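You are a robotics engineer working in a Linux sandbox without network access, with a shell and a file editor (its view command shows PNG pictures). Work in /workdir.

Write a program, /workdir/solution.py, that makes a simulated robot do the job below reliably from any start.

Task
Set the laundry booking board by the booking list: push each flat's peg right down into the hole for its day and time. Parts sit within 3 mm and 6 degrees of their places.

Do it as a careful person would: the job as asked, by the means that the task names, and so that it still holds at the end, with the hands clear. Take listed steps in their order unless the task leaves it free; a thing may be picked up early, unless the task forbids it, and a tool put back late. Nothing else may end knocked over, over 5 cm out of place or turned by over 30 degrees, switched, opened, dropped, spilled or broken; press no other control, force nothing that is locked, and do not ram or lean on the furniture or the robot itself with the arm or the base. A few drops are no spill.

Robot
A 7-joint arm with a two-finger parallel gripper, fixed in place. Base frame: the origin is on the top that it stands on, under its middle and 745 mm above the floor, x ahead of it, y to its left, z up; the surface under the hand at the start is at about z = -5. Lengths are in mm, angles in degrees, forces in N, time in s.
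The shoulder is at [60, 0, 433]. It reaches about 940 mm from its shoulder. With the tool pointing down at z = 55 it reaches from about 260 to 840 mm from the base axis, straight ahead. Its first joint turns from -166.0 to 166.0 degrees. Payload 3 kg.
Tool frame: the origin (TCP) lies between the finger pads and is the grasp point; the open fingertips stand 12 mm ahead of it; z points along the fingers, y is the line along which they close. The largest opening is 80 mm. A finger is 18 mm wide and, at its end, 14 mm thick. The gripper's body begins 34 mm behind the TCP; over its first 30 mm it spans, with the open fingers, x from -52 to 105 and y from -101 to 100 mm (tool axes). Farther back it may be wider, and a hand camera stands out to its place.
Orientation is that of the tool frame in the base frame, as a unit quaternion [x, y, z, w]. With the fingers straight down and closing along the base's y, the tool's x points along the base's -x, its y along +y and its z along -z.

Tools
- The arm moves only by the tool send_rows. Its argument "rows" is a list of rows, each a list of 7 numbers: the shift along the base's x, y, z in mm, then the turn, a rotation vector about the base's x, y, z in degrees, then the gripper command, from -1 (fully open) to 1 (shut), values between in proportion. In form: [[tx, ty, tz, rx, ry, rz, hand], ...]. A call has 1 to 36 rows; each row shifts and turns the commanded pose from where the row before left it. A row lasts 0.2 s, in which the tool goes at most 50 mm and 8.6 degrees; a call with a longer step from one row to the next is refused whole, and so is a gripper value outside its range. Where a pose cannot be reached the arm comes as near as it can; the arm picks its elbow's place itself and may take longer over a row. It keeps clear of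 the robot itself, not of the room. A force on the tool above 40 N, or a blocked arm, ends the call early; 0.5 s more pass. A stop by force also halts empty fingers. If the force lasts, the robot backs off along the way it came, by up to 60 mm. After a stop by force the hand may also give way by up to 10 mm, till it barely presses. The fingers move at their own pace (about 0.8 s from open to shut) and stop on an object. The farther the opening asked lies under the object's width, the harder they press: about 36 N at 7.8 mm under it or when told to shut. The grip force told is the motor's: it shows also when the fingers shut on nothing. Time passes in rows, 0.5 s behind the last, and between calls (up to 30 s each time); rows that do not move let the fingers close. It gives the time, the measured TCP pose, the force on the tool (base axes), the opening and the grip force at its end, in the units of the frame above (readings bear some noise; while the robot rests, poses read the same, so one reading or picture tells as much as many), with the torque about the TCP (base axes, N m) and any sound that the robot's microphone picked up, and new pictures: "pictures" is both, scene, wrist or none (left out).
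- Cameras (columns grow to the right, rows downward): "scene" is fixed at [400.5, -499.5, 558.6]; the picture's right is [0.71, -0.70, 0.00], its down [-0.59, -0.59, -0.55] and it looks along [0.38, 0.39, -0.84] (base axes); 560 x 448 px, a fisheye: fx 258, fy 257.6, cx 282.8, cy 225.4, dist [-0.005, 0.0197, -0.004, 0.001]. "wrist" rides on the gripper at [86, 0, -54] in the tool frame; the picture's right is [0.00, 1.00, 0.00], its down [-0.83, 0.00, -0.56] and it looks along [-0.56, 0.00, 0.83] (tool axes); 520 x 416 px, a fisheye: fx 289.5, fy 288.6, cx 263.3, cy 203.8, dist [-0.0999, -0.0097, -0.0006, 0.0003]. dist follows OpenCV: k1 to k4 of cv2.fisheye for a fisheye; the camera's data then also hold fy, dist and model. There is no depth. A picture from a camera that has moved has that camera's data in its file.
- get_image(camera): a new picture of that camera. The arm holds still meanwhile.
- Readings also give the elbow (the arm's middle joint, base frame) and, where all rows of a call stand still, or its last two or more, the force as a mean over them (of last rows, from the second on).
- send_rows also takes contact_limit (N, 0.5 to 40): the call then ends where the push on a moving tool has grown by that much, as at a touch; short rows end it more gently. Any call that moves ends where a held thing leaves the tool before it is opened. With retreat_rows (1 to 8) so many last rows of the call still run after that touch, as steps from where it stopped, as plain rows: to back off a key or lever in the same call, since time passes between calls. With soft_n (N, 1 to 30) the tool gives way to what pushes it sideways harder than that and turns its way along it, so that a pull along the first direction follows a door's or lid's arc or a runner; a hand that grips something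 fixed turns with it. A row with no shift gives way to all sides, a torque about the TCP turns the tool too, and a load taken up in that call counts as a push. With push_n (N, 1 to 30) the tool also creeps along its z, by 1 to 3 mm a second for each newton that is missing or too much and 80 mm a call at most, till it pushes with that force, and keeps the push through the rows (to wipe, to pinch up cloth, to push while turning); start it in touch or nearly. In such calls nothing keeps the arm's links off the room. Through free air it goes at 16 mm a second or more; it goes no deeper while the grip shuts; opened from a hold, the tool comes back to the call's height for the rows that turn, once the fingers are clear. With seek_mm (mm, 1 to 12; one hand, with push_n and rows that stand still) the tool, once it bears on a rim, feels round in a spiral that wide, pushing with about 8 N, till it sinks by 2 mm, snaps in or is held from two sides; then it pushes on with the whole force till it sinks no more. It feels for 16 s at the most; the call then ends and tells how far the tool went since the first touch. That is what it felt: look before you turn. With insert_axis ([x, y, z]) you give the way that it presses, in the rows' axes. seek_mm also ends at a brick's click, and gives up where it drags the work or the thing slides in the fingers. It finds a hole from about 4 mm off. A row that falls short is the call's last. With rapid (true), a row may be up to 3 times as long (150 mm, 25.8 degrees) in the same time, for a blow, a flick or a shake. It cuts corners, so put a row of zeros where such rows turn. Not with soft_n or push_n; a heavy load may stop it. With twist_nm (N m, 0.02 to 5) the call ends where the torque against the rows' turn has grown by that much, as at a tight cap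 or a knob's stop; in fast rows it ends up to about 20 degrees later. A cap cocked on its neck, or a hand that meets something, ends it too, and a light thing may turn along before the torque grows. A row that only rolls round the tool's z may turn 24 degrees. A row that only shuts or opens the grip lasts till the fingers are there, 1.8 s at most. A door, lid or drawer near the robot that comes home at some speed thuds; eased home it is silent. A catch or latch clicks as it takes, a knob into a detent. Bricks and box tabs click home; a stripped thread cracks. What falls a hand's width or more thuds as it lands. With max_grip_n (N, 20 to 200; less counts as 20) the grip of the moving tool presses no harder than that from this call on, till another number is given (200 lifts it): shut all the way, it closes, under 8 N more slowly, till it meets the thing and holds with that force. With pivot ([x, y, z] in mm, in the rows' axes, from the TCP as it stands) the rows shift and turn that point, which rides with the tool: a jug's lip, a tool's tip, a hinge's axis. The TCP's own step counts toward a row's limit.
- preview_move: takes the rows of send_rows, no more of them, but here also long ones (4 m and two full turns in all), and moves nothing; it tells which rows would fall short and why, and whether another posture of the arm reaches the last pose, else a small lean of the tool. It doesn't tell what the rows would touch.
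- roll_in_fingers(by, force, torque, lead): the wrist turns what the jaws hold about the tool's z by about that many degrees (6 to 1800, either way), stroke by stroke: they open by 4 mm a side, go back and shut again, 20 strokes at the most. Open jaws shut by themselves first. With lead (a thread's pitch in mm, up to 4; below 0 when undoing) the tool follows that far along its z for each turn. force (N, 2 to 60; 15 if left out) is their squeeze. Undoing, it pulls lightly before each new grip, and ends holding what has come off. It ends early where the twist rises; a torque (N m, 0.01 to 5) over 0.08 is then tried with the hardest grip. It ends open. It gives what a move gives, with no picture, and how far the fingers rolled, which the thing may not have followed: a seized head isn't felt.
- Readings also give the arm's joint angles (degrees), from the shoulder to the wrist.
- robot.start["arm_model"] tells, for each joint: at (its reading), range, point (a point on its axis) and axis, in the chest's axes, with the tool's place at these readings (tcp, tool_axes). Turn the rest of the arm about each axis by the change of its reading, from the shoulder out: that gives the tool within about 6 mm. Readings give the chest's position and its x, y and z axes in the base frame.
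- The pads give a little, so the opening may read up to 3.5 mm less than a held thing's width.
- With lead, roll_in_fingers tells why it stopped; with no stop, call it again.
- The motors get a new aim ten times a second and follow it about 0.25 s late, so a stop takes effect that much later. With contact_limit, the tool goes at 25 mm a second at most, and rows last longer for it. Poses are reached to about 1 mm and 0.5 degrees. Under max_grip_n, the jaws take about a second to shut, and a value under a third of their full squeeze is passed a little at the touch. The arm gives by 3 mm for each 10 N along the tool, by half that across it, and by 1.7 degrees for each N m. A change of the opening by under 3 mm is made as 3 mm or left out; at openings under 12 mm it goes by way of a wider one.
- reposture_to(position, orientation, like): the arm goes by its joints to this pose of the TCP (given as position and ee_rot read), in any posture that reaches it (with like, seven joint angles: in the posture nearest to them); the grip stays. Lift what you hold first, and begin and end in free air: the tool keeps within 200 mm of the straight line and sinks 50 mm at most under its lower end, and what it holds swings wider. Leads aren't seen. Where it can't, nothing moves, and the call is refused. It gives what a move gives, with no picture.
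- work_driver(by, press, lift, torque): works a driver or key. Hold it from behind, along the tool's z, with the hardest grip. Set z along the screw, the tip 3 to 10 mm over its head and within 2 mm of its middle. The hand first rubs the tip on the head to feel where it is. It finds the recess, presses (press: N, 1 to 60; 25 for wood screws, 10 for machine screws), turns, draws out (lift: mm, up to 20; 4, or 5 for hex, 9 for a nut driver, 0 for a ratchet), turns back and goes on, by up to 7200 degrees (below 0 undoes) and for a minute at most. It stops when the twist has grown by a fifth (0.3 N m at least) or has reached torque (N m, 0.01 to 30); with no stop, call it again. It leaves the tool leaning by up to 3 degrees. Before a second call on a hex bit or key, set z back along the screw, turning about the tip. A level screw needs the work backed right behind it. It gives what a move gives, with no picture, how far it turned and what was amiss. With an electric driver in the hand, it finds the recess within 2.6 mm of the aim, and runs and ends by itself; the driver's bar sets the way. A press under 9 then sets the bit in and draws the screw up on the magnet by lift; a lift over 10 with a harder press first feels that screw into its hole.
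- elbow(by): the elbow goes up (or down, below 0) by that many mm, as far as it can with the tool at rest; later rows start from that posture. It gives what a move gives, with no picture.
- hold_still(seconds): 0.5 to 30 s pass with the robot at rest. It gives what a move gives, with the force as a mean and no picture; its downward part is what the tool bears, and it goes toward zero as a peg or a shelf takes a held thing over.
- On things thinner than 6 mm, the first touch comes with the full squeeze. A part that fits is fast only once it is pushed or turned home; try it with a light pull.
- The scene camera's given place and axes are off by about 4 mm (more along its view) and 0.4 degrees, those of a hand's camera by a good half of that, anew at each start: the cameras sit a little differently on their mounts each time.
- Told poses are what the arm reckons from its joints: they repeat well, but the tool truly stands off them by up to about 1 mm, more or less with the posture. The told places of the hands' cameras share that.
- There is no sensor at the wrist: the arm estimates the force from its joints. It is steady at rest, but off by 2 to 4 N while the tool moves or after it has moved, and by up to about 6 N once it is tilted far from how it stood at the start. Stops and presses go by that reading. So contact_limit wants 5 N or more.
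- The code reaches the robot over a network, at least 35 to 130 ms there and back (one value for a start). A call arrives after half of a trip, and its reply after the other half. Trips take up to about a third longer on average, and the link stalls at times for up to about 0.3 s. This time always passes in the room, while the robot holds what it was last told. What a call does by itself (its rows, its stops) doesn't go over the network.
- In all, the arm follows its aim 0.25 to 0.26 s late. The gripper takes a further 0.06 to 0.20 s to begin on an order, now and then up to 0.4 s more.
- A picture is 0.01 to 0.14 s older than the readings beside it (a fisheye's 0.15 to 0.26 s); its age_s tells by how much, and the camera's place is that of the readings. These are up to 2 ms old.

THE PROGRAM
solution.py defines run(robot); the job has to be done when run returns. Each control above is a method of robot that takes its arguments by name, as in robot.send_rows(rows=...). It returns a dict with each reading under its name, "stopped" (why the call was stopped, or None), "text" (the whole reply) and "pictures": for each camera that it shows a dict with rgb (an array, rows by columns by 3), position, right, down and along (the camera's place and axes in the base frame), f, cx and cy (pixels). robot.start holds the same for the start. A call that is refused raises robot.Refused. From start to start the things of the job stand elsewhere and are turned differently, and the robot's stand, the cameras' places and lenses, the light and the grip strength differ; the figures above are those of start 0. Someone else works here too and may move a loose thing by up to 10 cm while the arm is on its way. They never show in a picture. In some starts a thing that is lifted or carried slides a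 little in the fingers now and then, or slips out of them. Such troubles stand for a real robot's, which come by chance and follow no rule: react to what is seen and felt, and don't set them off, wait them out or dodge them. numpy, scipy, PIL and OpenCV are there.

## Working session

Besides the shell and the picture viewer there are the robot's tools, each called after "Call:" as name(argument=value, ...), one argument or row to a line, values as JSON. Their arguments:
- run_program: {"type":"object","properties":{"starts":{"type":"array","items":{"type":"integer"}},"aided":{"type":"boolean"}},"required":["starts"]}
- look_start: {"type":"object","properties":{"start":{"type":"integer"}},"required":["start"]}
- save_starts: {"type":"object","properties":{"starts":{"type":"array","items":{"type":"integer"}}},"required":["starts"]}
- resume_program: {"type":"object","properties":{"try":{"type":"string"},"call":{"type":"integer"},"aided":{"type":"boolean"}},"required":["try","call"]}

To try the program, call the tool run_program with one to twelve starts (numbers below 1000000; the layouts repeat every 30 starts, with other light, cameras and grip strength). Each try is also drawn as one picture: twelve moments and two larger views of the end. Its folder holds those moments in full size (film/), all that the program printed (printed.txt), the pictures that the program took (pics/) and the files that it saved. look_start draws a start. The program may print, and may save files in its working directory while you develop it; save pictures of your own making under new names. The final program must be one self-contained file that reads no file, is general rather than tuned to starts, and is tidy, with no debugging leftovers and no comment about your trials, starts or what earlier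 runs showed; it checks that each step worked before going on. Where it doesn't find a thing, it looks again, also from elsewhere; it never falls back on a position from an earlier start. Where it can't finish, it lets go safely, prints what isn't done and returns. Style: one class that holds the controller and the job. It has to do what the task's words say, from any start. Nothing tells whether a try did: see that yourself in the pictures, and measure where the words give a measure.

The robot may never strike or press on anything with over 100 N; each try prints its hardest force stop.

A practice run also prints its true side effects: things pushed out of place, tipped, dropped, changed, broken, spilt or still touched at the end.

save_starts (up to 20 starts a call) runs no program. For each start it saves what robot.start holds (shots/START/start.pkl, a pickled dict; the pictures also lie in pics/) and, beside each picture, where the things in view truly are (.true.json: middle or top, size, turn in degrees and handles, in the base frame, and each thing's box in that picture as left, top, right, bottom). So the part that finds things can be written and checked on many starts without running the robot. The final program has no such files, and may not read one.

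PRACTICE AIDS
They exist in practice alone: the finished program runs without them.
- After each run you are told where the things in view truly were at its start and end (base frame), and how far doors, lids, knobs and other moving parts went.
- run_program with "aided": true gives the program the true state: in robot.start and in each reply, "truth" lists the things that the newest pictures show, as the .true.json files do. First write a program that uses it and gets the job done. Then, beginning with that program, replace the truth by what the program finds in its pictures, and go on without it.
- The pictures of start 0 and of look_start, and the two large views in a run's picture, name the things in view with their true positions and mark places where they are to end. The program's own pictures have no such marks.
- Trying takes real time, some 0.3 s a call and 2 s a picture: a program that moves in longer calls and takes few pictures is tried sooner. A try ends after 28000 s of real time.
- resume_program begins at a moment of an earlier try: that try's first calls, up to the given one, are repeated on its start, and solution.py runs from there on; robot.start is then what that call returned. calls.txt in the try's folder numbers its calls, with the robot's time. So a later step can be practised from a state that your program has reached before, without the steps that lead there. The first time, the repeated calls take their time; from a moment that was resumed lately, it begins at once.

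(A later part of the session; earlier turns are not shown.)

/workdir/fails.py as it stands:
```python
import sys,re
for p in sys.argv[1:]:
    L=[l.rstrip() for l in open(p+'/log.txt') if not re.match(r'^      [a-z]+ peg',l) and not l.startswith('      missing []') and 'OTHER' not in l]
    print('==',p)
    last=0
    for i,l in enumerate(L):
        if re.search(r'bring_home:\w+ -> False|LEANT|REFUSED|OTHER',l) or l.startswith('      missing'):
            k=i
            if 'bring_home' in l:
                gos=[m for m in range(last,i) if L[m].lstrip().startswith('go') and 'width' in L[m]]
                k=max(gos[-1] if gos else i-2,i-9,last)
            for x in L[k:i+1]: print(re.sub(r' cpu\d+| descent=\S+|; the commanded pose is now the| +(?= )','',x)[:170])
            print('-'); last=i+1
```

```bash
cd /workdir && ls runs/024_start91 && python fails.py runs/024_start91 runs/024_start108 | cut -c1-220 | head -120
```

```text
calls.pkl
calls.txt
film
film.png
log.pkl
log.txt
pics
printed.txt
solution.py
== runs/024_start91
 go 6 {width=26.0 cost=230.0 gap=4.8 opening=40.0 tilt=0} hang -90
 211s p32 confirm:purple -> True peg[364.2 379. 8.1][ 69 -73 0] q0.78 e46 l120
 ! 107 send_rows {} stopped in row 4: the held thing left the tool; the commande [364.8 378.9 66.8] [ 0.3 0.4 -0.4] 0.0
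 p32 load [0. 0. 4.] -90.0 -> LOST w0.0
 218s p32 pick:purple -> False
218s p32 bring_home:purple -> False
-
 go 40 {width=26.0 cost=21.5 gap=7.0 opening=40.0 tilt=0} hang 0
 419s p65 confirm:orange -> True peg[100.3 452.6 27.1][ 0 0 100] q0.83 e77 l132
 ! 227 send_rows {} stopped in row 4: the held thing left the tool; the commande [ 99.2 452. 85.1] [ 0.8 0.4 -1. ] 0.0
 p65 load [0. 0. 5.] 0.0 -> LOST w0.0
 425s p65 pick:orange -> False
425s p65 bring_home:orange -> False
-
 go 5 {width=46.8 cost=274.8 gap=3.7 opening=55.8 tilt=-14} hang 76
 557s p87 confirm:purple -> True peg[400.3 419.7 8.1][34 94 0] q0.70 e46 l153
 ! 292 send_rows {} stopped in row 4: the held thing left the tool; the commande [395.6 410.9 68.3] [-0.5 2.1 -0.2] 0.7
 p87 load [2.9 9.2 5.5] 76.0 -> LOST w0.7
 564s p87 pick:purple -> False
564s p87 bring_home:purple -> False
-
 go 8 {width=26.0 cost=140.3 gap=6.3 opening=40.0 tilt=-25} hang 65
 658s p102 confirm:orange -> True peg[ 97. 450.1 8.1][ 76 -65 0] q0.70 e59 l128
 p103 load [-0.2 -0. 8.9] 65.0 -> [0.3 0.1 9. ] 65.0 q0.82 w24.8
 664s p103 pick:orange -> True
 ! 338 reposture_to {} the held thing left the tool [ 92.3 448.2 62.2] [1.1 1. 0.2] 0.0
 go 15 None
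 p103 load [0.3 0.1 9. ] 65.0 -> LOST w0.0
666s p103 bring_home:orange -> False
-
 go 11 {width=26.0 cost=134.3 gap=6.2 opening=40.0 tilt=51} hang -39
 754s p118 confirm:purple -> True peg[140.8 536.1 8.1][24 97 0] q0.95 e82 l149
 p119 load [-3.7 0. 8.1] -39.0 -> [-3.7 0. 8.2] -39.0 q0.78 w25.2
 760s p119 pick:purple -> True
 ! 384 reposture_to {} the held thing left the tool [142.1 542.4 69.6] [ 0. 0.6 -1.7] 0.0
 go 40 None
 p119 load [-3.7 0. 8.2] -39.0 -> LOST w0.0
766s p119 bring_home:purple -> False
-
== runs/024_start108
 go 24 {width=26.0 cost=23.1 gap=7.0 opening=40.0 tilt=0} hang 0
 120s p15 confirm:orange -> True peg[252.7 419.4 35.9][ 0 0 100] q0.96 e75 l97
 p16 load [0. 0. 9.] 0.0 -> [ 0.6 -0.2 9.1] 0.0 q0.83 w24.8
 127s p16 pick:orange -> True
 p17 load [ 0.6 -0.2 9.1] 0.0 -> [ 0.5 -0. 9.2] 0.0 q0.77 w24.8
 go 36 {yaw=240.0 lean=0.0 cost=26.3 tilt=0}
 p18 load [ 0.5 -0. 9.2] 0.0 -> [0.4 0. 9.5] 0.0 q0.84 w24.8
 145s p19 confirm:orange -> True peg[ 85.4 509.9 27.9][ 0 0 100] q0.85 e79 l132
145s p19 bring_home:orange -> False
-
```

```bash
cd /workdir && cat src/60_job.py
```

```text
    # ------------------------------------------------------------------------------------------ picking

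    def seat(self, flat):
        """Where the middle of a flat's peg's head is when it is right down in its hole."""
        return to_world(self.board, HOLES[self.holes[flat]] + HEAD_HALF * UP)

    def seated(self):
        return [flat for flat, peg in self.pegs.items() if np.linalg.norm(peg.place - self.seat(flat)) < 4 and peg.axis[2] > 0.99]

    def approach_gap(self, grips, openings):
        """The least room that the open hand has on its way down to each of these grasps."""
        grips, openings = np.array(grips), np.array(openings)
        gaps = self.hand_gap(grips, openings, part=slice(-len(HAND_BODY)))
        for height in (0, 10, 24):
            free = gaps > 0
            if free.any():
                gaps[free] = np.minimum(gaps[free], self.hand_gap([shifted(g, height * UP) for g in grips[free]], openings[free]))
        return gaps

    def plan_pick(self, flat):
        """The grasps of a peg that the room about it and the arm allow, best first."""
        peg, found = self.pegs[flat], []
        grasps = sorted(square_grasps(peg) + (skew_grasps(peg) if abs(peg.axis[2]) < 0.2 else []), key=lambda grasp: grasp.cost)
        for first in range(0, len(grasps), 60):
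            group, options, spares = grasps[first:first + 60], [], np.array([14, 9, 6])
            if found and found[0].cost < group[0].cost + 30:
                break
            gaps = np.array([self.approach_gap([g.grip for g in group], [g.width + spare for g in group]) for spare in spares])
            for grasp, gap, spare in zip(group, gaps.max(0), spares[gaps.argmax(0)]):
                if gap > 1.2:
                    cost = grasp.cost + 60 / gap + 160 / gap ** 3 + 6 * self.failures[flat] * self.random.random()
                    options.append(SimpleNamespace(**{**vars(grasp), "cost": cost}, gap=gap, opening=grasp.width + spare,
                                                   pose=shifted(grasp.grip, HOVER * UP), descent=HOVER))
            found = sorted(found + self.ranked(options), key=lambda option: option.cost)
        return found

    def pick(self, flat):
        """Takes a peg and lifts it. Returns whether it is in the fingers."""
        if self.pegs[flat].axis[2] < 0.97 or self.failures[flat]:
            view = self.look_at(self.pegs[flat].place, 210)
            if view is not None and not self.confirm(flat, view):
                return False
        planned, grasp = self.pegs[flat], self.go_to_best(self.plan_pick(flat))
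        if grasp is None:
            return False
        self.set_opening(grasp.opening)
        view = self.picture()
        in_view = in_sight(view, peg_points(planned), self.solids).mean() > 0.45 or planned.axis[2] > 0.97
        if in_view and not self.confirm(flat, view):
            return False
        peg = self.pegs[flat]
        turn = flat_pose(0, 0, 0, 0 if abs(peg.axis[2]) > 0.97 else bearing(peg.axis) - bearing(planned.axis))
        grip = shifted(turn @ shifted(grasp.grip, -planned.place), peg.place)
        if angle_between(peg.axis, planned.axis) > 12 or np.linalg.norm(peg.place - planned.place) > 12 \
                or self.approach_gap([grip], [grasp.opening])[0] < min(grasp.gap - 1, 2):
            return False
        self.glide([(shifted(grip, (HOVER - 6) * UP), 50)])
        if self.glide([(shifted(grip, 8 * UP), 25), (grip, 15)], contact_limit=TOUCH):
            self.set_opening(0)
            if self.holds_something() and (not is_square(grasp.load) or abs(self.opening - grasp.width) < 4.5):
                self.load, self.grasp = grasp.load, grasp
                del self.pegs[flat]
                self.rise()
                return self.check_load(flat, GRASPED) is not None
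            self.set_opening(grasp.opening)
        self.rise(max(grip[2, 3] + HOVER - self.pose[2, 3], 1))
        self.in_doubt = True
        return False

    # ------------------------------------------------------------------------------------------ setting down

    def free_spots(self, count=10):
        """Spots of bare table within easy reach, the nearest and roomiest first, each with a cost."""
        points = plane_points(self.map, MAP_X[::5], MAP_Y[::5]).reshape(-1, 3) * [1, 1, 0] + self.table_z * UP
        room = np.minimum(self.distances(points + 140 * UP) - 45, -self.beyond_table(points) - 45)
        for pose, size in self.boxes + [(self.list, LIST_SIZE)]:
            room = np.minimum(room, box_distance(points, pose, size))
        for peg in self.pegs.values():
            room = np.minimum(room, np.linalg.norm((points - peg.place)[:, :2], axis=1) - 25)
        room = np.minimum(room, stand_distance(points + 88 * UP))
        reach = np.linalg.norm((points - SHOULDER)[:, :2], axis=1)
        cost = (0.04 * np.linalg.norm((points - self.pose[:3, 3])[:, :2], axis=1) + 0.4 * np.maximum(100 - room, 0)
                + 0.12 * np.maximum(np.abs(reach - 470) - 70, 0) + 0.1 * np.maximum(170 + self.beyond_table(points), 0))
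        spots = []
        for k in np.argsort(cost):
            if room[k] > 50 and all(np.linalg.norm(points[k] - spot) > 70 for spot, _ in spots):
                spots.append((points[k], cost[k]))
            if len(spots) == count:
                break
        return spots

    def plan_rest(self):
        """Where and how the held peg can be set on the table so that it is easy to take again, best first."""
        opening, spots = self.opening + 12, self.free_spots()
        for way in ways_down(self.load, opening):
            options = []
            for (spot, cost), yaw in itertools.product(spots, range(0, 360, 20)):
                grip = shifted(rest_pose(self.load, yaw, way.lean), spot)
                options.append(SimpleNamespace(grip=grip, yaw=yaw, spot=spot, lean=way.lean, cost=cost,
                                               pose=shifted(grip, 40 * UP), descent=40.0))
            raised = [shifted(option.grip, 6 * UP) for option in options]
            options = [option for option, gap in zip(options, self.hand_gap(raised, opening)) if gap > 7.4]
            options = [option for option in self.ranked(options) if self.easy_to_take(carried(option.grip, self.load))]
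            if options:
                return options
        return []

    def easy_to_take(self, peg):
        if abs(peg.axis[2]) > 0.7:
            return True
        for yaw, tilt in ((bearing(-peg.axis), 51), (bearing(peg.axis), -32)):
            grip = make_pose(peg.place + 9 * UP, tool_axes(yaw, tilt))
            if self.hand_gap([grip], 44)[0] > 4 and self.best_posture(shifted(grip, HOVER * UP), HOVER) is not None:
                return True
        return False

    def set_down(self, flat):
        """Sets the held peg on bare table, as near to upright as the grasp allows, and finds it there."""
        for _ in range(3):
            rest = self.go_to_best(self.plan_rest())
            if self.check_load(flat, CARRIED) is None:
                return
            if rest is not None and any(way.lean == rest.lean for way in ways_down(self.load, self.opening + 12)):
                break
        else:
            raise RuntimeError(f"no place was found to set the {flat} peg down")
        grip = shifted(rest_pose(self.load, rest.yaw, rest.lean), rest.spot)
        self.glide([(shifted(grip, 30 * UP), 50)])
        self.glide([(shifted(grip, 4 * UP), 25), (shifted(grip, -0.6 * UP), 6)], contact_limit=TOUCH)
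        self.let_go(flat, 12)

    def let_go(self, flat, by):
        """Opens the fingers, takes the hand off the peg, and looks whether the peg has stayed."""
        peg = carried(self.pose, self.load)
        self.set_opening(max(self.opening, self.grasp.width) + by)
        self.load = None
        self.rise()
        ground, upright = self.table_z + max(self.ground(peg.place[None])[0], 0), abs(peg.axis[2]) > 0.7
        if upright:
            height = HEAD_HALF if peg.axis[2] < 0 or self.hole_at(peg.place) is not None else HEAD_HALF + STEM_LENGTH
            self.pegs[flat] = make_peg([*peg.place[:2], ground + height], peg.axis * UP)
        else:
            self.pegs[flat] = make_peg([*peg.place[:2], ground + HEAD_RADIUS], peg.axis * [1, 1, 0])
        self.confirm(flat, self.picture())

    def leave_safely(self):
        """Puts a peg that is still held back where it was taken, and takes the hand up."""
        if self.load is not None and self.holds_something():
            self.go_to_best([self.grasp])
            self.glide([(shifted(self.pose, (self.grasp.grip[2, 3] - self.pose[2, 3]) * UP), 20)], contact_limit=TOUCH)
            self.set_opening(self.opening + 9)
        self.rise(max(self.table_z + 130 - self.pose[2, 3], 1))

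    # ------------------------------------------------------------------------------------------ pushing in

    def plan_insertion(self, flat):
        hole, options = self.seat(flat) - HEAD_HALF * UP, []
        for yaw in range(0, 360, 10):
            grip = shifted(rest_pose(self.load, yaw, 0), hole - STEM_LENGTH * UP)
            camera = to_local(self.board, to_world(grip, [55, 0, 0]))
            in_view = (np.linalg.norm((HOLES - camera)[:, :2], axis=1) < 80).sum()
            gap = self.hand_gap([shifted(grip, 5 * UP)], self.opening + 9)[0], self.hand_gap([grip], self.opening + 9)[0]
            if gap[1] > 0.5 and gap[0] > 2.5:
                options.append(SimpleNamespace(yaw=yaw, cost=40 / gap[0] + 12 / (1 + in_view),
                                               pose=shifted(grip, (HOVER + 2) * UP), descent=HOVER + 2))
        return self.ranked(options)

    def depth(self):
        """How far the held peg's stem reaches under the board's top."""
        return self.board[2, 3] + BOARD_SIZE[2] + HEAD_HALF + STEM_LENGTH - carried(self.pose, self.load).place[2]

    def push_home(self):
        """Presses a peg on that has not come right down, feeling for the hole if it bears on the rim.

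        Returns whether it went in.
        """
        for _ in range(4):
            before = self.depth()
            if before > STEM_LENGTH - 1.5:
                break
            feel = {"seek_mm": 5} if before < 4 else {}
            self.state = self.robot.send_rows(rows=[[0, 0, 0, 0, 0, 0, self.fingers]] * 8, push_n=PUSH,
                                              insert_axis=[0, 0, -1], **feel)
            if not self.holds_something() or self.depth() < before + 1:
                break
        return self.depth() > STEM_LENGTH / 2

    def insert(self, flat):
        """Pushes the held peg right down into its hole and lets go. Where that fails, the peg may still be held."""
        for _ in range(3):
            above = self.go_to_best(self.plan_insertion(flat)) if fits_hole(self.load) else None
            view = self.check_load(flat, CARRIED)
            if view is None or above is None or not fits_hole(self.load):
                return
            board, _, count = fit_board([view], self.board, self.mount, 5)
            hole = to_world(board, HOLES[self.holes[flat]])
            if count < 2 or (in_sight(view, circle(hole, UP, 14, 12), []).all()
                             and self.holes[flat] not in spot_holes(view, board, 3)[0]):
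                self.in_doubt = True
                return
            entry = shifted(rest_pose(self.load, above.yaw, 0), hole)
            self.glide([(shifted(entry, 24 * UP), 50)])
            legs = ((-2, 25), (5, 8), (STEM_LENGTH - 3, 20), (STEM_LENGTH + 4, 8))
            self.glide([(shifted(entry, -depth * UP), speed) for depth, speed in legs], contact_limit=TOUCH)
            if not self.holds_something() or (self.depth() > -4 and self.push_home()):
                self.let_go(flat, 9)
                return
            self.rise(self.depth() + 35)
        self.in_doubt = True

    # ------------------------------------------------------------------------------------------ the job

    def hole_is_free(self, flat):
        return all(np.linalg.norm((peg.place - self.seat(flat))[:2]) > 36 for other, peg in self.pegs.items() if other != flat)

    def next_flat(self):
        """The flat whose peg is to be moved next: one that can be taken and will not be in the way of another."""
        waiting = [flat for flat in self.pegs if flat not in self.seated() and self.failures[flat] < MOST_FAILURES]
        fallen = [flat for flat in waiting if self.pegs[flat].axis[2] < 0.97]

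        def lateness(flat):
            hinders = any(np.linalg.norm(self.pegs[other].place - self.seat(flat)) < 130 for other in fallen if other != flat)
            return (self.failures[flat] + 2 * (not self.hole_is_free(flat)) + 0.5 * hinders + 0.25 * (flat in fallen)
                    + 1e-4 * np.linalg.norm(self.pegs[flat].place - self.pose[:3, 3]))

        return next((flat for flat in sorted(waiting, key=lateness) if self.plan_pick(flat)), None)

    def bring_home(self, flat):
        """Turns a peg upright step by step and pushes it into its hole. Returns whether it is there."""
        for _ in range(5):
            if not self.pick(flat):
                return False
            ready = fits_hole(self.load)
            if ready and self.hole_is_free(flat):
                self.insert(flat)
            if self.load is not None:
                self.set_down(flat)
            if ready or self.in_doubt:
                break
        return flat in self.seated()

    def get_ready(self):
        """Finds the board and the list, measures the board, and reads the list."""
        pictures = self.state["pictures"]
        views = [make_view(pictures["scene"]), make_view(pictures["wrist"], self.pose, self.opening, self.mount)]
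        self.rise(max(370 - self.pose[2, 3], 1))
        overview = self.find_board(views)
        list_view = self.find_list()
        self.unknown = 70.0
        self.read_list(list_view, self.calibrate([overview, list_view]))
        self.grey = table_colour(overview, self.board)

    def set_board(self):
        """Moves pegs until a look over the whole table shows nothing more that can be done."""
        fruitless, just_looked = 0, False
        for _ in range(120):
            if self.in_doubt:
                self.survey(thorough=fruitless > 0)
                fruitless = 0 if len(self.pegs) == len(FLATS) else fruitless + 1
                self.in_doubt, just_looked = fruitless % 3 != 0, True
                continue
            flat = self.next_flat()
            if flat is None and just_looked:
                return
            self.in_doubt, just_looked = flat is None, False
            if flat is not None and not self.bring_home(flat):
                self.failures[flat] += 1

    def run(self):
        try:
            self.get_ready()
            self.set_board()
        except (RuntimeError, self.robot.Refused) as trouble:
            print("Stopped:", trouble)
        self.leave_safely()
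        left = [flat for flat in FLATS if flat not in self.seated()]
        print("Not done: these pegs are not in their holes: " + ", ".join(left) if left else "The board is set by the list.")


def run(robot):
    BookingJob(robot).run()
```

```bash
cd /workdir && cat src/10_geom.py src/20_view.py src/22_list.py
```

```text
# ---------------------------------------------------------------------------------------------- geometry

def unit(v):
    return v / (np.linalg.norm(v, axis=-1, keepdims=True) + 1e-12)


def heading(angle):
    return np.array([np.cos(np.radians(angle)), np.sin(np.radians(angle)), 0.0])


def bearing(v):
    return np.degrees(np.arctan2(v[1], v[0]))


def angle_between(a, b):
    return np.degrees(np.arccos(np.clip(np.dot(unit(a), unit(b)), -1, 1)))


def wrapped(angle):
    return (angle + 180.0) % 360.0 - 180.0


def make_pose(position, axes):
    pose = np.eye(4)
    pose[:3, :3], pose[:3, 3] = axes, position
    return pose


def flat_pose(x, y, z, yaw):
    return make_pose([x, y, z], np.column_stack([heading(yaw), heading(yaw + 90), UP]))


def shifted(pose, by):
    return make_pose(pose[:3, 3] + by, pose[:3, :3])


def to_world(pose, points):
    return np.asarray(points, float) @ pose[:3, :3].T + pose[:3, 3]


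def to_local(pose, points):
    return (np.asarray(points, float) - pose[:3, 3]) @ pose[:3, :3]


def tool_axes(yaw, tilt):
    """The tool with its camera side toward yaw, its fingers swung that way (camera up) by tilt."""
    ahead, t = heading(yaw), np.radians(tilt)
    x, z = np.cos(t) * ahead + np.sin(t) * UP, np.sin(t) * ahead - np.cos(t) * UP
    return np.column_stack([x, np.cross(z, x), z])


def link_poses(joints):
    """The poses of the seven links and of the tool for each posture: (postures, 8, 4, 4)."""
    joints = np.atleast_2d(joints)
    angles = np.radians(np.column_stack([joints * JOINT_SIGN + JOINT_ZERO, np.full(len(joints), 135.0)]))
    pose, poses = make_pose(ARM_FOOT, np.eye(3)), []
    for (a, d, alpha), angle in zip(LINKS, angles.T):
        ca, sa = np.cos(np.radians(alpha)), np.sin(np.radians(alpha))
        c, s, one = np.cos(angle), np.sin(angle), np.ones_like(angle)
        step = np.array([[c, -s, 0 * one, a * one], [s * ca, c * ca, -sa * one, -sa * d * one],
                         [s * sa, c * sa, ca * one, ca * d * one], [0 * one, 0 * one, 0 * one, one]])
        pose = pose @ step.transpose(2, 0, 1)
        poses.append(pose)
    return np.stack(poses, 1)


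def tool_pose(joints):
    return link_poses(joints)[0, -1]


def postures_for(pose, step=3.0, margin=3.0):
    """All postures that reach a pose, in closed form, with the last joint taken in steps."""
    last = np.arange(JOINT_RANGE[6, 0] + margin, JOINT_RANGE[6, 1] - margin, step)
    wrist_side, shoulder_side = np.repeat([1, -1, 1, -1], len(last)), np.repeat([1, 1, -1, -1], len(last))
    last = np.radians(np.tile(last, 4))
    x6 = np.sin(last)[:, None] * pose[:3, 1] - np.cos(last)[:, None] * pose[:3, 0]
    y6 = -pose[:3, 2]
    reach = pose[:3, 3] + 207 * y6 - 88 * x6 - SHOULDER
    upper, fore = np.hypot(316, 82.5), np.hypot(384, 82.5)

    def dot(a, b):
        return (a * b).sum(-1)

    with np.errstate(invalid="ignore"):
        q4 = -np.arctan2(82.5 * 700, 384 * 316 - 82.5 ** 2) \
            - np.arccos((dot(reach, reach) - upper ** 2 - fore ** 2) / (2 * upper * fore))
        c4, s4 = np.cos(q4)[:, None], np.sin(q4)[:, None]
        across, along = 316 * s4 + 82.5 * c4 - 82.5, 316 * c4 - 82.5 * s4 + 384
        u, w = dot(reach, x6), dot(reach, y6)
        q6 = np.arctan2(u, w) + wrist_side * np.arccos(along[:, 0] / np.hypot(u, w))
        c6, s6 = np.cos(q6)[:, None], np.sin(q6)[:, None]
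        y4, x5 = s6 * x6 + c6 * y6, c6 * x6 - s6 * y6
        x4 = (reach - along * y4) / across
        q5 = np.arctan2(-dot(x5, np.cross(x4, y4)), dot(x5, x4))
        z3, x3 = s4 * x4 + c4 * y4, c4 * x4 - s4 * y4
        q2 = shoulder_side * np.arccos(z3[:, 2])
        q1 = np.arctan2(shoulder_side * z3[:, 1], shoulder_side * z3[:, 0])
        c1, s1 = np.cos(q1), np.sin(q1)
        q3 = np.arctan2(c1 * x3[:, 1] - s1 * x3[:, 0], (c1 * x3[:, 0] + s1 * x3[:, 1]) * np.cos(q2) - np.sin(q2) * x3[:, 2])
        joints = np.degrees(np.column_stack([q1, q2, q3, -q4, q5, np.pi - q6, last]))
        joints[:, 5] = (joints[:, 5] + 90) % 360 - 90
        return joints[((joints > JOINT_RANGE[:, 0] + margin) & (joints < JOINT_RANGE[:, 1] - margin)).all(1)]


def nearest_posture(pose, joints):
    options = postures_for(pose, step=1.0, margin=1.0)
    return options[((options - joints) ** 2).sum(1).argmin()] if len(options) else None


def box_shell(low, high, spacing):
    axes = [np.linspace(a, b, int(np.ceil((b - a) / spacing)) + 1) for a, b in zip(low, high)]
    points = np.stack(np.meshgrid(*axes), -1).reshape(-1, 3)
    return points[(np.isclose(points, low) | np.isclose(points, high)).any(1)]


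def finger_points(opening):
    """Points on the finger at the tool's +y side."""
    profile = [(12, 9, 14), (6, 9, 15), (0, 9, 16), (-6, 9.5, 18), (-13, 10, 22), (-21, 10.5, 27), (-33, 10.5, 27)]
    return np.array([[x * half, opening / 2 + y * thick, z] for z, half, thick in profile
                     for x in (-1, 0, 1) for y in (0, 0.5, 1) if (x, y) != (0, 0.5) or z == 12])


def camera_points():
    along, down = np.array([-0.56, 0, 0.83]), np.array([-0.83, 0, -0.56])
    return CAMERA_AT + box_shell([-24, -15, -42], [24, 20, -5], 13) @ np.array([[0, 1, 0], down, along])


HAND_BODY = np.vstack([box_shell([-32, -101, -100], [32, 101, -34], 17), box_shell([-53, -101, -75], [-52, 101, -42], 17),
                       box_shell([45, -9, -80], [75, 9, -62], 18), camera_points()])


def hand_points(opening):
    finger = finger_points(opening)
    return np.vstack([finger, finger * [1, -1, 1], HAND_BODY])


def cross_axes(axis):
    a = unit(np.cross(axis, np.eye(3)[np.abs(axis).argmin()]))
    return a, np.cross(axis, a)


def circle(centre, axis, radius, count):
    a, b = cross_axes(axis)
    angles = np.arange(count)[:, None] * (2 * np.pi / count)
    return centre + radius * (np.cos(angles) * a + np.sin(angles) * b)


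def peg_points(peg, count=12):
    rims = [(HEAD_HALF, HEAD_RADIUS), (-HEAD_HALF, HEAD_RADIUS), (-HEAD_HALF - STEM_LENGTH, STEM_RADIUS - 1.5)]
    return np.vstack([circle(peg.place + height * peg.axis, peg.axis, radius, count) for height, radius in rims])


def make_peg(place, axis):
    return SimpleNamespace(place=np.array(place, float), axis=unit(np.array(axis, float)))


def carried(pose, peg):
    return make_peg(to_world(pose, peg.place), pose[:3, :3] @ peg.axis)


def outside(*excess):
    """The signed distance to a convex shape, from how far a point lies beyond each pair of its faces."""
    excess = np.array(excess)
    return np.sqrt((np.maximum(excess, 0) ** 2).sum(0)) + np.minimum(excess.max(0), 0)


def box_distance(points, pose, size):
    x, y, z = to_local(pose, points).T
    return outside(np.abs(x) - size[0] / 2, np.abs(y) - size[1] / 2, z - size[2])


def list_distance(points, pose):
    x, y, z = to_local(pose, points).T
    lean = np.radians(LIST_LEAN)
    front = (LIST_FOOT - y) * np.cos(lean) + z * np.sin(lean)
    return outside(np.abs(x) - LIST_SIZE[0] / 2, np.maximum.reduce([front, y - LIST_SIZE[1] / 2, z - LIST_SIZE[2]]))


def peg_distance(points, peg):
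    offset = points - peg.place
    height = offset @ peg.axis
    radius = np.linalg.norm(offset - height[:, None] * peg.axis, axis=1)
    return np.minimum(outside(radius - HEAD_RADIUS, np.abs(height) - HEAD_HALF),
                      outside(radius - STEM_RADIUS, np.abs(height + HEAD_HALF + STEM_LENGTH / 2) - STEM_LENGTH / 2))


def stand_distance(points):
    """The distance to the robot's own plate, foot, first link and pole."""
    x, y, z = points.T
    return np.minimum.reduce([
        outside(np.abs(x + 26) - 175, np.abs(y - 45) - 178, np.abs(z - 88) - 13),
        outside(np.abs(x - 18) - 118, np.abs(y) - 98, z - 170),
        outside(np.hypot(x - SHOULDER[0], y) - 72, z - 500),
        np.hypot(x + 155, y - 180) - 40])


# ---------------------------------------------------------------------------------------------- pictures

def camera_pose(picture):
    axes = np.column_stack([picture["right"], picture["down"], picture["along"]])
    return make_pose(picture["position"], Rotation.from_matrix(axes).as_matrix())


def make_view(picture, tool=None, opening=0.0, mount=None):
    """A picture with its camera's pose and lens, and a mask of the pixels that show the room."""
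    view = SimpleNamespace(rgb=np.asarray(picture["rgb"], np.float32), tool=tool,
                           pose=camera_pose(picture) if tool is None else tool @ mount,
                           focal=np.array([picture["f"], picture.get("fy", picture["f"])], float),
                           centre=np.array([picture["cx"], picture["cy"]], float),
                           dist=np.array(picture.get("dist", [0, 0, 0, 0]), float))
    height, width = view.rgb.shape[:2]
    mask = np.zeros((height, width), np.uint8)
    cv2.circle(mask, (width // 2, height // 2), width // 2 - 6, 1, -1)
    if tool is not None:
        palm = pixels(view, to_world(tool, [[30, y, -34] for y in range(-100, 101, 10)]))
        cv2.fillPoly(mask, [np.int32(np.vstack([palm, [[width, height], [0, height]]]))], 0)
        for side in (1, -1):
            finger = finger_points(opening) * [1, side, 1]
            for part in (finger[finger[:, 2] >= -13], finger[finger[:, 2] <= -13]):
                cv2.fillConvexPoly(mask, cv2.convexHull(np.int32(pixels(view, to_world(tool, part)))), 0)
    view.mask = cv2.erode(mask, np.ones((9, 9), np.uint8), borderValue=0).astype(np.float32)
    return view


def pixels(view, points, pose=None):
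    local = to_local(view.pose if pose is None else pose, points)
    radius = np.hypot(local[..., 0], local[..., 1]) + 1e-9
    angle = np.minimum(np.arctan2(radius, local[..., 2]), 1.45)
    bent = angle * (1 + angle ** 2 * np.polyval(view.dist[::-1], angle ** 2))
    return local[..., :2] * (bent / radius)[..., None] * view.focal + view.centre


def rays(view, spots):
    flat = (np.asarray(spots, float) - view.centre) / view.focal
    bent = np.linalg.norm(flat, axis=-1) + 1e-12
    angles = np.linspace(0, 1.45, 500)
    angle = np.interp(bent, angles * (1 + angles ** 2 * np.polyval(view.dist[::-1], angles ** 2)), angles)
    return np.concatenate([flat * (np.sin(angle) / bent)[..., None], np.cos(angle)[..., None]], -1) @ view.pose[:3, :3].T


def sample(image, spots):
    spots = np.asarray(spots, np.float32)
    grid = spots if spots.ndim == 3 else spots.reshape(-1, 1, 2)
    return cv2.remap(image, grid, None, cv2.INTER_LINEAR).reshape(spots.shape[:-1] + image.shape[2:])


def plane_points(plane, xs, ys):
    return plane[:3, 3] + np.asarray(xs)[None, :, None] * plane[:3, 0] + np.asarray(ys)[:, None, None] * plane[:3, 1]


def flatten(view, plane, xs, ys):
    """The picture as it lies on a plane, rows along ys, and where it is valid."""
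    spots = pixels(view, plane_points(plane, xs, ys))
    return sample(view.rgb, spots), sample(view.mask, spots) > 0.99


def blurred(image, sigma, weight=None):
    if weight is None:
        return cv2.GaussianBlur(image, (0, 0), sigma)
    weight = weight.astype(np.float32)
    share = blurred(weight, sigma) + 1e-6
    return blurred(image * weight[..., None], sigma) / share[..., None] if image.ndim == 3 else blurred(image * weight, sigma) / share


def peak(score):
    """The highest place (column, row) of a map, between its cells, and its value."""
    row, column = np.unravel_index(score.argmax(), score.shape)
    place = np.array([column, row], float)
    if 0 < row < score.shape[0] - 1 and 0 < column < score.shape[1] - 1:
        for k, (a, b, c) in enumerate((score[row, column - 1:column + 2], score[row - 1:row + 2, column])):
            place[k] += 0.5 * (a - c) / min(a - 2 * b + c, -1e-9)
    return place, score[row, column]


def best_match(image, plane, xs, ys, pattern, radius, yaws):
    """Where on the plane, and how turned, a pattern (a function of x and y) answers most to a flattened picture."""
    step = xs[1] - xs[0]
    count = int(radius / step)
    x, y = np.meshgrid(*[np.arange(-count, count + 1) * step] * 2)
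    best = (-np.inf, None)
    for yaw in yaws:
        c, s = heading(yaw)[:2]
        kernel = pattern(c * x + s * y, c * y - s * x).astype(np.float32)
        score = sum(cv2.filter2D(layer, -1, part, borderType=cv2.BORDER_CONSTANT) for layer, part in zip(image, kernel))
        place, value = peak(score)
        if value > best[0]:
            best = (value, plane @ flat_pose(xs[0] + place[0] * step, ys[0] + place[1] * step, 0, yaw))
    return best


# ---------------------------------------------------------------------------------------------- the board

def board_pattern(x, y):
    """Weights for a map of dark dots and for one of paleness."""
    dx, dy = np.abs(x[..., None] - HOLE_X).min(-1), np.abs(y[..., None] - HOLE_Y).min(-1)
    holes = np.exp(-(dx ** 2 + dy ** 2) / 50)
    edge = np.maximum(np.abs(x) - BOARD_SIZE[0] / 2, np.abs(y) - BOARD_SIZE[1] / 2)
    inside, rim, around = edge < 0, (edge < 0) & (edge > -20), (edge > 0) & (edge < 18)
    return np.array([holes / holes.sum() - inside / inside.sum(), 0.5 * (rim / rim.sum() - around / around.sum())])


def spot_board(view, table_z):
    """The board's rough pose from one picture, and how well it fits."""
    plane = flat_pose(0, 0, table_z + BOARD_SIZE[2], 0)
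    xs, ys = np.arange(-400, 1000, 4.0), np.arange(-900, 900, 4.0)
    image, valid = flatten(view, plane, xs, ys)
    light = np.log(image.mean(2) + 12)
    dots = np.clip(cv2.morphologyEx(light, cv2.MORPH_BLACKHAT, np.ones((8, 8), np.uint8)), 0, 1) * valid
    pale = (light - blurred(light, 25, valid)) * valid
    value, pose = best_match([dots, np.clip(pale, -0.4, 0.4)], plane, xs, ys, board_pattern, 250, range(0, 360, 3))
    return value, shifted(pose, -BOARD_SIZE[2] * UP)


def ring_kernel(radius, step):
    reach = np.arange(-int((radius + 4) / step), int((radius + 4) / step) + 1) * step
    off = np.hypot(*np.meshgrid(reach, reach)) - radius
    kernel = off * np.exp(-off ** 2 / 2.5)
    return (np.maximum(kernel, 0) / np.maximum(kernel, 0).sum() + np.minimum(kernel, 0) / np.maximum(-kernel, 0).sum()).astype(np.float32)


def spot_holes(view, board, reach=8.0):
    """The open holes that a picture shows near where they are expected: their numbers and their pixels."""
    step, plane = 0.5, shifted(board, BOARD_SIZE[2] * UP)
    xs, ys = np.arange(-140, 200, step), np.arange(-108, 64, step)
    image, valid = flatten(view, plane, xs, ys)
    image = image / (cv2.dilate(blurred(image, 3), np.ones((61, 61), np.uint8)) + 5)
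    bore = cv2.filter2D(image[..., 0], -1, ring_kernel(8.3, step))
    score = bore + cv2.filter2D(image[..., 2], -1, ring_kernel(11.5, step))
    found, span = [], int(reach / step)
    for number, (x, y, _) in enumerate(HOLES):
        column, row = int(round((x - xs[0]) / step)), int(round((y - ys[0]) / step))
        place, value = peak(score[row - span:row + span + 1, column - span:column + span + 1])
        at = np.int32(np.round(place + [column - span, row - span]))
        window = np.s_[max(at[1] - 26, 0):at[1] + 27, max(at[0] - 26, 0):at[0] + 27]
        point = to_world(plane, [x + (place[0] - span) * step, y + (place[1] - span) * step, 0])
        steep = unit(view.pose[:3, 3] - point)[2] > 0.45
        clear = value > (0.42 if bore[at[1], at[0]] > 0.18 else 0.55)
        if clear and steep and valid[window].all() and np.abs(place - span).max() < span:
            found.append((number, pixels(view, point)))
    return np.array([n for n, _ in found], int), np.reshape([p for _, p in found], (-1, 2))


def nudge(values):
    """A small change of pose, from three shifts and a rotation vector."""
    return make_pose(values[:3], Rotation.from_rotvec(values[3:6], degrees=True).as_matrix())


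def fit_board(views, board, mount, reach, whole=False):
    """The board's pose from its holes and how many of them fit; with whole, its height and the camera's mount too."""
    seen = [spot_holes(view, board, reach) for view in views]
    spread = np.concatenate([[20, 20, 6 * whole, 0, 0, 5], whole * np.array([3, 3, 3, 0.5, 0.5, 0.5]),
                             np.full(3 * len(views), 0.35 * whole)])
    free = spread > 0

    def unpack(values):
        change = np.zeros(len(spread))
        change[free] = values * spread[free]
        return board @ nudge(change), mount @ nudge(change[6:]), change[12:].reshape(-1, 3)

    def misses(values):
        pose, seat, sways = unpack(values)
        return np.vstack([pixels(view, to_world(pose, HOLES[numbers]), shifted(view.tool @ seat, sway)) - spots
                          for view, sway, (numbers, spots) in zip(views, sways, seen)])

    values = least_squares(lambda v: np.append(misses(v) / 0.3, v), np.zeros(free.sum()), loss="soft_l1").x
    return *unpack(values)[:2], int((np.linalg.norm(misses(values), axis=1) < (1.0 if whole else 2.5)).sum())


# ---------------------------------------------------------------------------------------------- the list

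def list_face(pose):
    """The printed face of the list: x to the right, y up the sheet from its lower edge."""
    return pose @ make_pose([0, LIST_FOOT, 0], Rotation.from_euler("x", 90 - LIST_LEAN, degrees=True).as_matrix())


def disc_pattern(x, y):
    off = np.hypot(x[..., None] - DISCS[:, 0], y[..., None] + 135 - DISCS[:, 1]).min(-1)
    disc, around = (off > 11) & (off < 19), (off > 21) & (off < 26)
    return np.array([around / around.sum() - disc / disc.sum()])


def spot_discs(view, pose, reach):
    """The flats' discs that a picture shows near where they are expected: their numbers and their pixels."""
    face, xs, ys = list_face(pose), np.arange(-230, 90, 1.0), np.arange(-20, 280, 1.0)
    image, valid = flatten(view, face, xs, ys)
    score = cv2.filter2D(np.log(image.min(2) + 25), -1, ring_kernel(DISC_RADIUS, 1.0))
    found = []
    for number, (x, y, _) in enumerate(DISCS):
        column, row = int(round(x - xs[0])), int(round(y - ys[0]))
        place, value = peak(score[row - reach:row + reach + 1, column - reach:column + reach + 1])
        if value > 0.25 and valid[row - 24:row + 25, column - 24:column + 25].all():
            found.append((number, pixels(view, to_world(face, [xs[column] + place[0] - reach, ys[row] + place[1] - reach, 0]))))
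    return np.array([n for n, _ in found], int), np.reshape([p for _, p in found], (-1, 2))


def fit_list(view, pose):
    """The pose of the list from its discs, beginning with a rough one; None if they are not there."""
    for reach in (18, 8, 5):
        numbers, spots = spot_discs(view, pose, reach)
        if len(numbers) < 6:
            return None
        fit = least_squares(lambda v: (pixels(view, to_world(list_face(pose @ flat_pose(v[0], v[1], 0, v[2])), DISCS[numbers]))
                                       - spots).ravel(), np.zeros(3), loss="soft_l1")
        pose = pose @ flat_pose(fit.x[0], fit.x[1], 0, fit.x[2])
    return pose if np.median(np.abs(fit.fun)) < 1.5 else None


def spot_list(view, board):
    """The pose of the list, which stands somewhere behind the board, or None."""
    guesses, xs, ys = [], np.arange(-420, 420, 3.0), np.arange(-60, 340, 3.0)
    for y, yaw in itertools.product(range(180, 350, 15), range(-18, 19, 4)):
        pose = board @ flat_pose(0, y, 0, yaw)
        image, valid = flatten(view, list_face(pose), xs, ys)
        light = np.log(image.min(2) + 25)
        value, match = best_match([(light - blurred(light, 8, valid)) * valid], np.eye(4), xs, ys, disc_pattern, 230, [0])
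        guesses.append((value - 0.004 * abs(match[1, 3] - 135), pose @ flat_pose(match[0, 3], 0, 0, 0)))
    fits = (fit_list(view, pose) for _, pose in sorted(guesses, key=lambda guess: -guess[0])[:8])
    return next((pose for pose in fits if pose is not None), None)


def word_shape(view, plane, left, right, middle, half_height):
    """The print inside a box, cut to its own extent and brought to one size; None if it is not in view."""
    image, valid = flatten(view, plane, np.arange(left, right, 0.4), np.arange(middle + half_height, middle - half_height, -0.4))
    if not valid.all():
        return None
    light = blurred(image[..., 1], 1.0)
    ink = np.clip(1 - light / cv2.morphologyEx(light, cv2.MORPH_CLOSE, np.ones((25, 25), np.uint8)), 0, 1)
    ink = np.clip(ink / (np.percentile(ink, 95) + 1e-6), 0, 1)
    rows = np.flatnonzero((ink > 0.6).mean(1) > 0.1)
    if len(rows) < 10:
        return None
    band = ink[rows[0]:rows[-1] + 1]
    ruled = (np.minimum(ink[:3].mean(0), ink[-3:].mean(0)) > 0.15).astype(np.uint8)
    columns = np.flatnonzero(((band > 0.6).sum(0) > 1) & (cv2.dilate(ruled[None], np.ones((1, 5), np.uint8))[0] == 0))
    if len(columns) < 10:
        return None
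    shape = blurred(cv2.resize(band[:, columns[0]:columns[-1] + 1], (72, 24), interpolation=cv2.INTER_AREA), 1.2)
    return unit((shape - shape.mean()).ravel())


def headings(views, board):
    """The shapes of the board's day and time headings, as means over the pictures that show them."""
    plane = shifted(board, BOARD_SIZE[2] * UP)
    boxes = [(x - 22, x + 22, 69, 9) for x in HOLE_X] + [(-191, -134, y, 12) for y in HOLE_Y]
    shapes = [[s for s in (word_shape(view, plane, *box) for view in views) if s is not None] for box in boxes]
    return np.array([unit(np.sum(s, 0)) for s in shapes]) if all(shapes) else None


def list_matches(view, pose, shapes):
    """For each flat, how well its day and its time match each heading; zeros where they are not in view."""
    face, matches = list_face(pose), np.zeros((len(FLATS), len(shapes)))
    for number, (x, y, _) in enumerate(DISCS):
        for part, (left, right) in ((np.s_[:len(DAYS)], (23, 92)), (np.s_[len(DAYS):], (92, 172))):
            shape = word_shape(view, face, x + left, x + right, y, 16)
            if shape is not None:
                matches[number, part] = shapes[part] @ shape
    return matches
```

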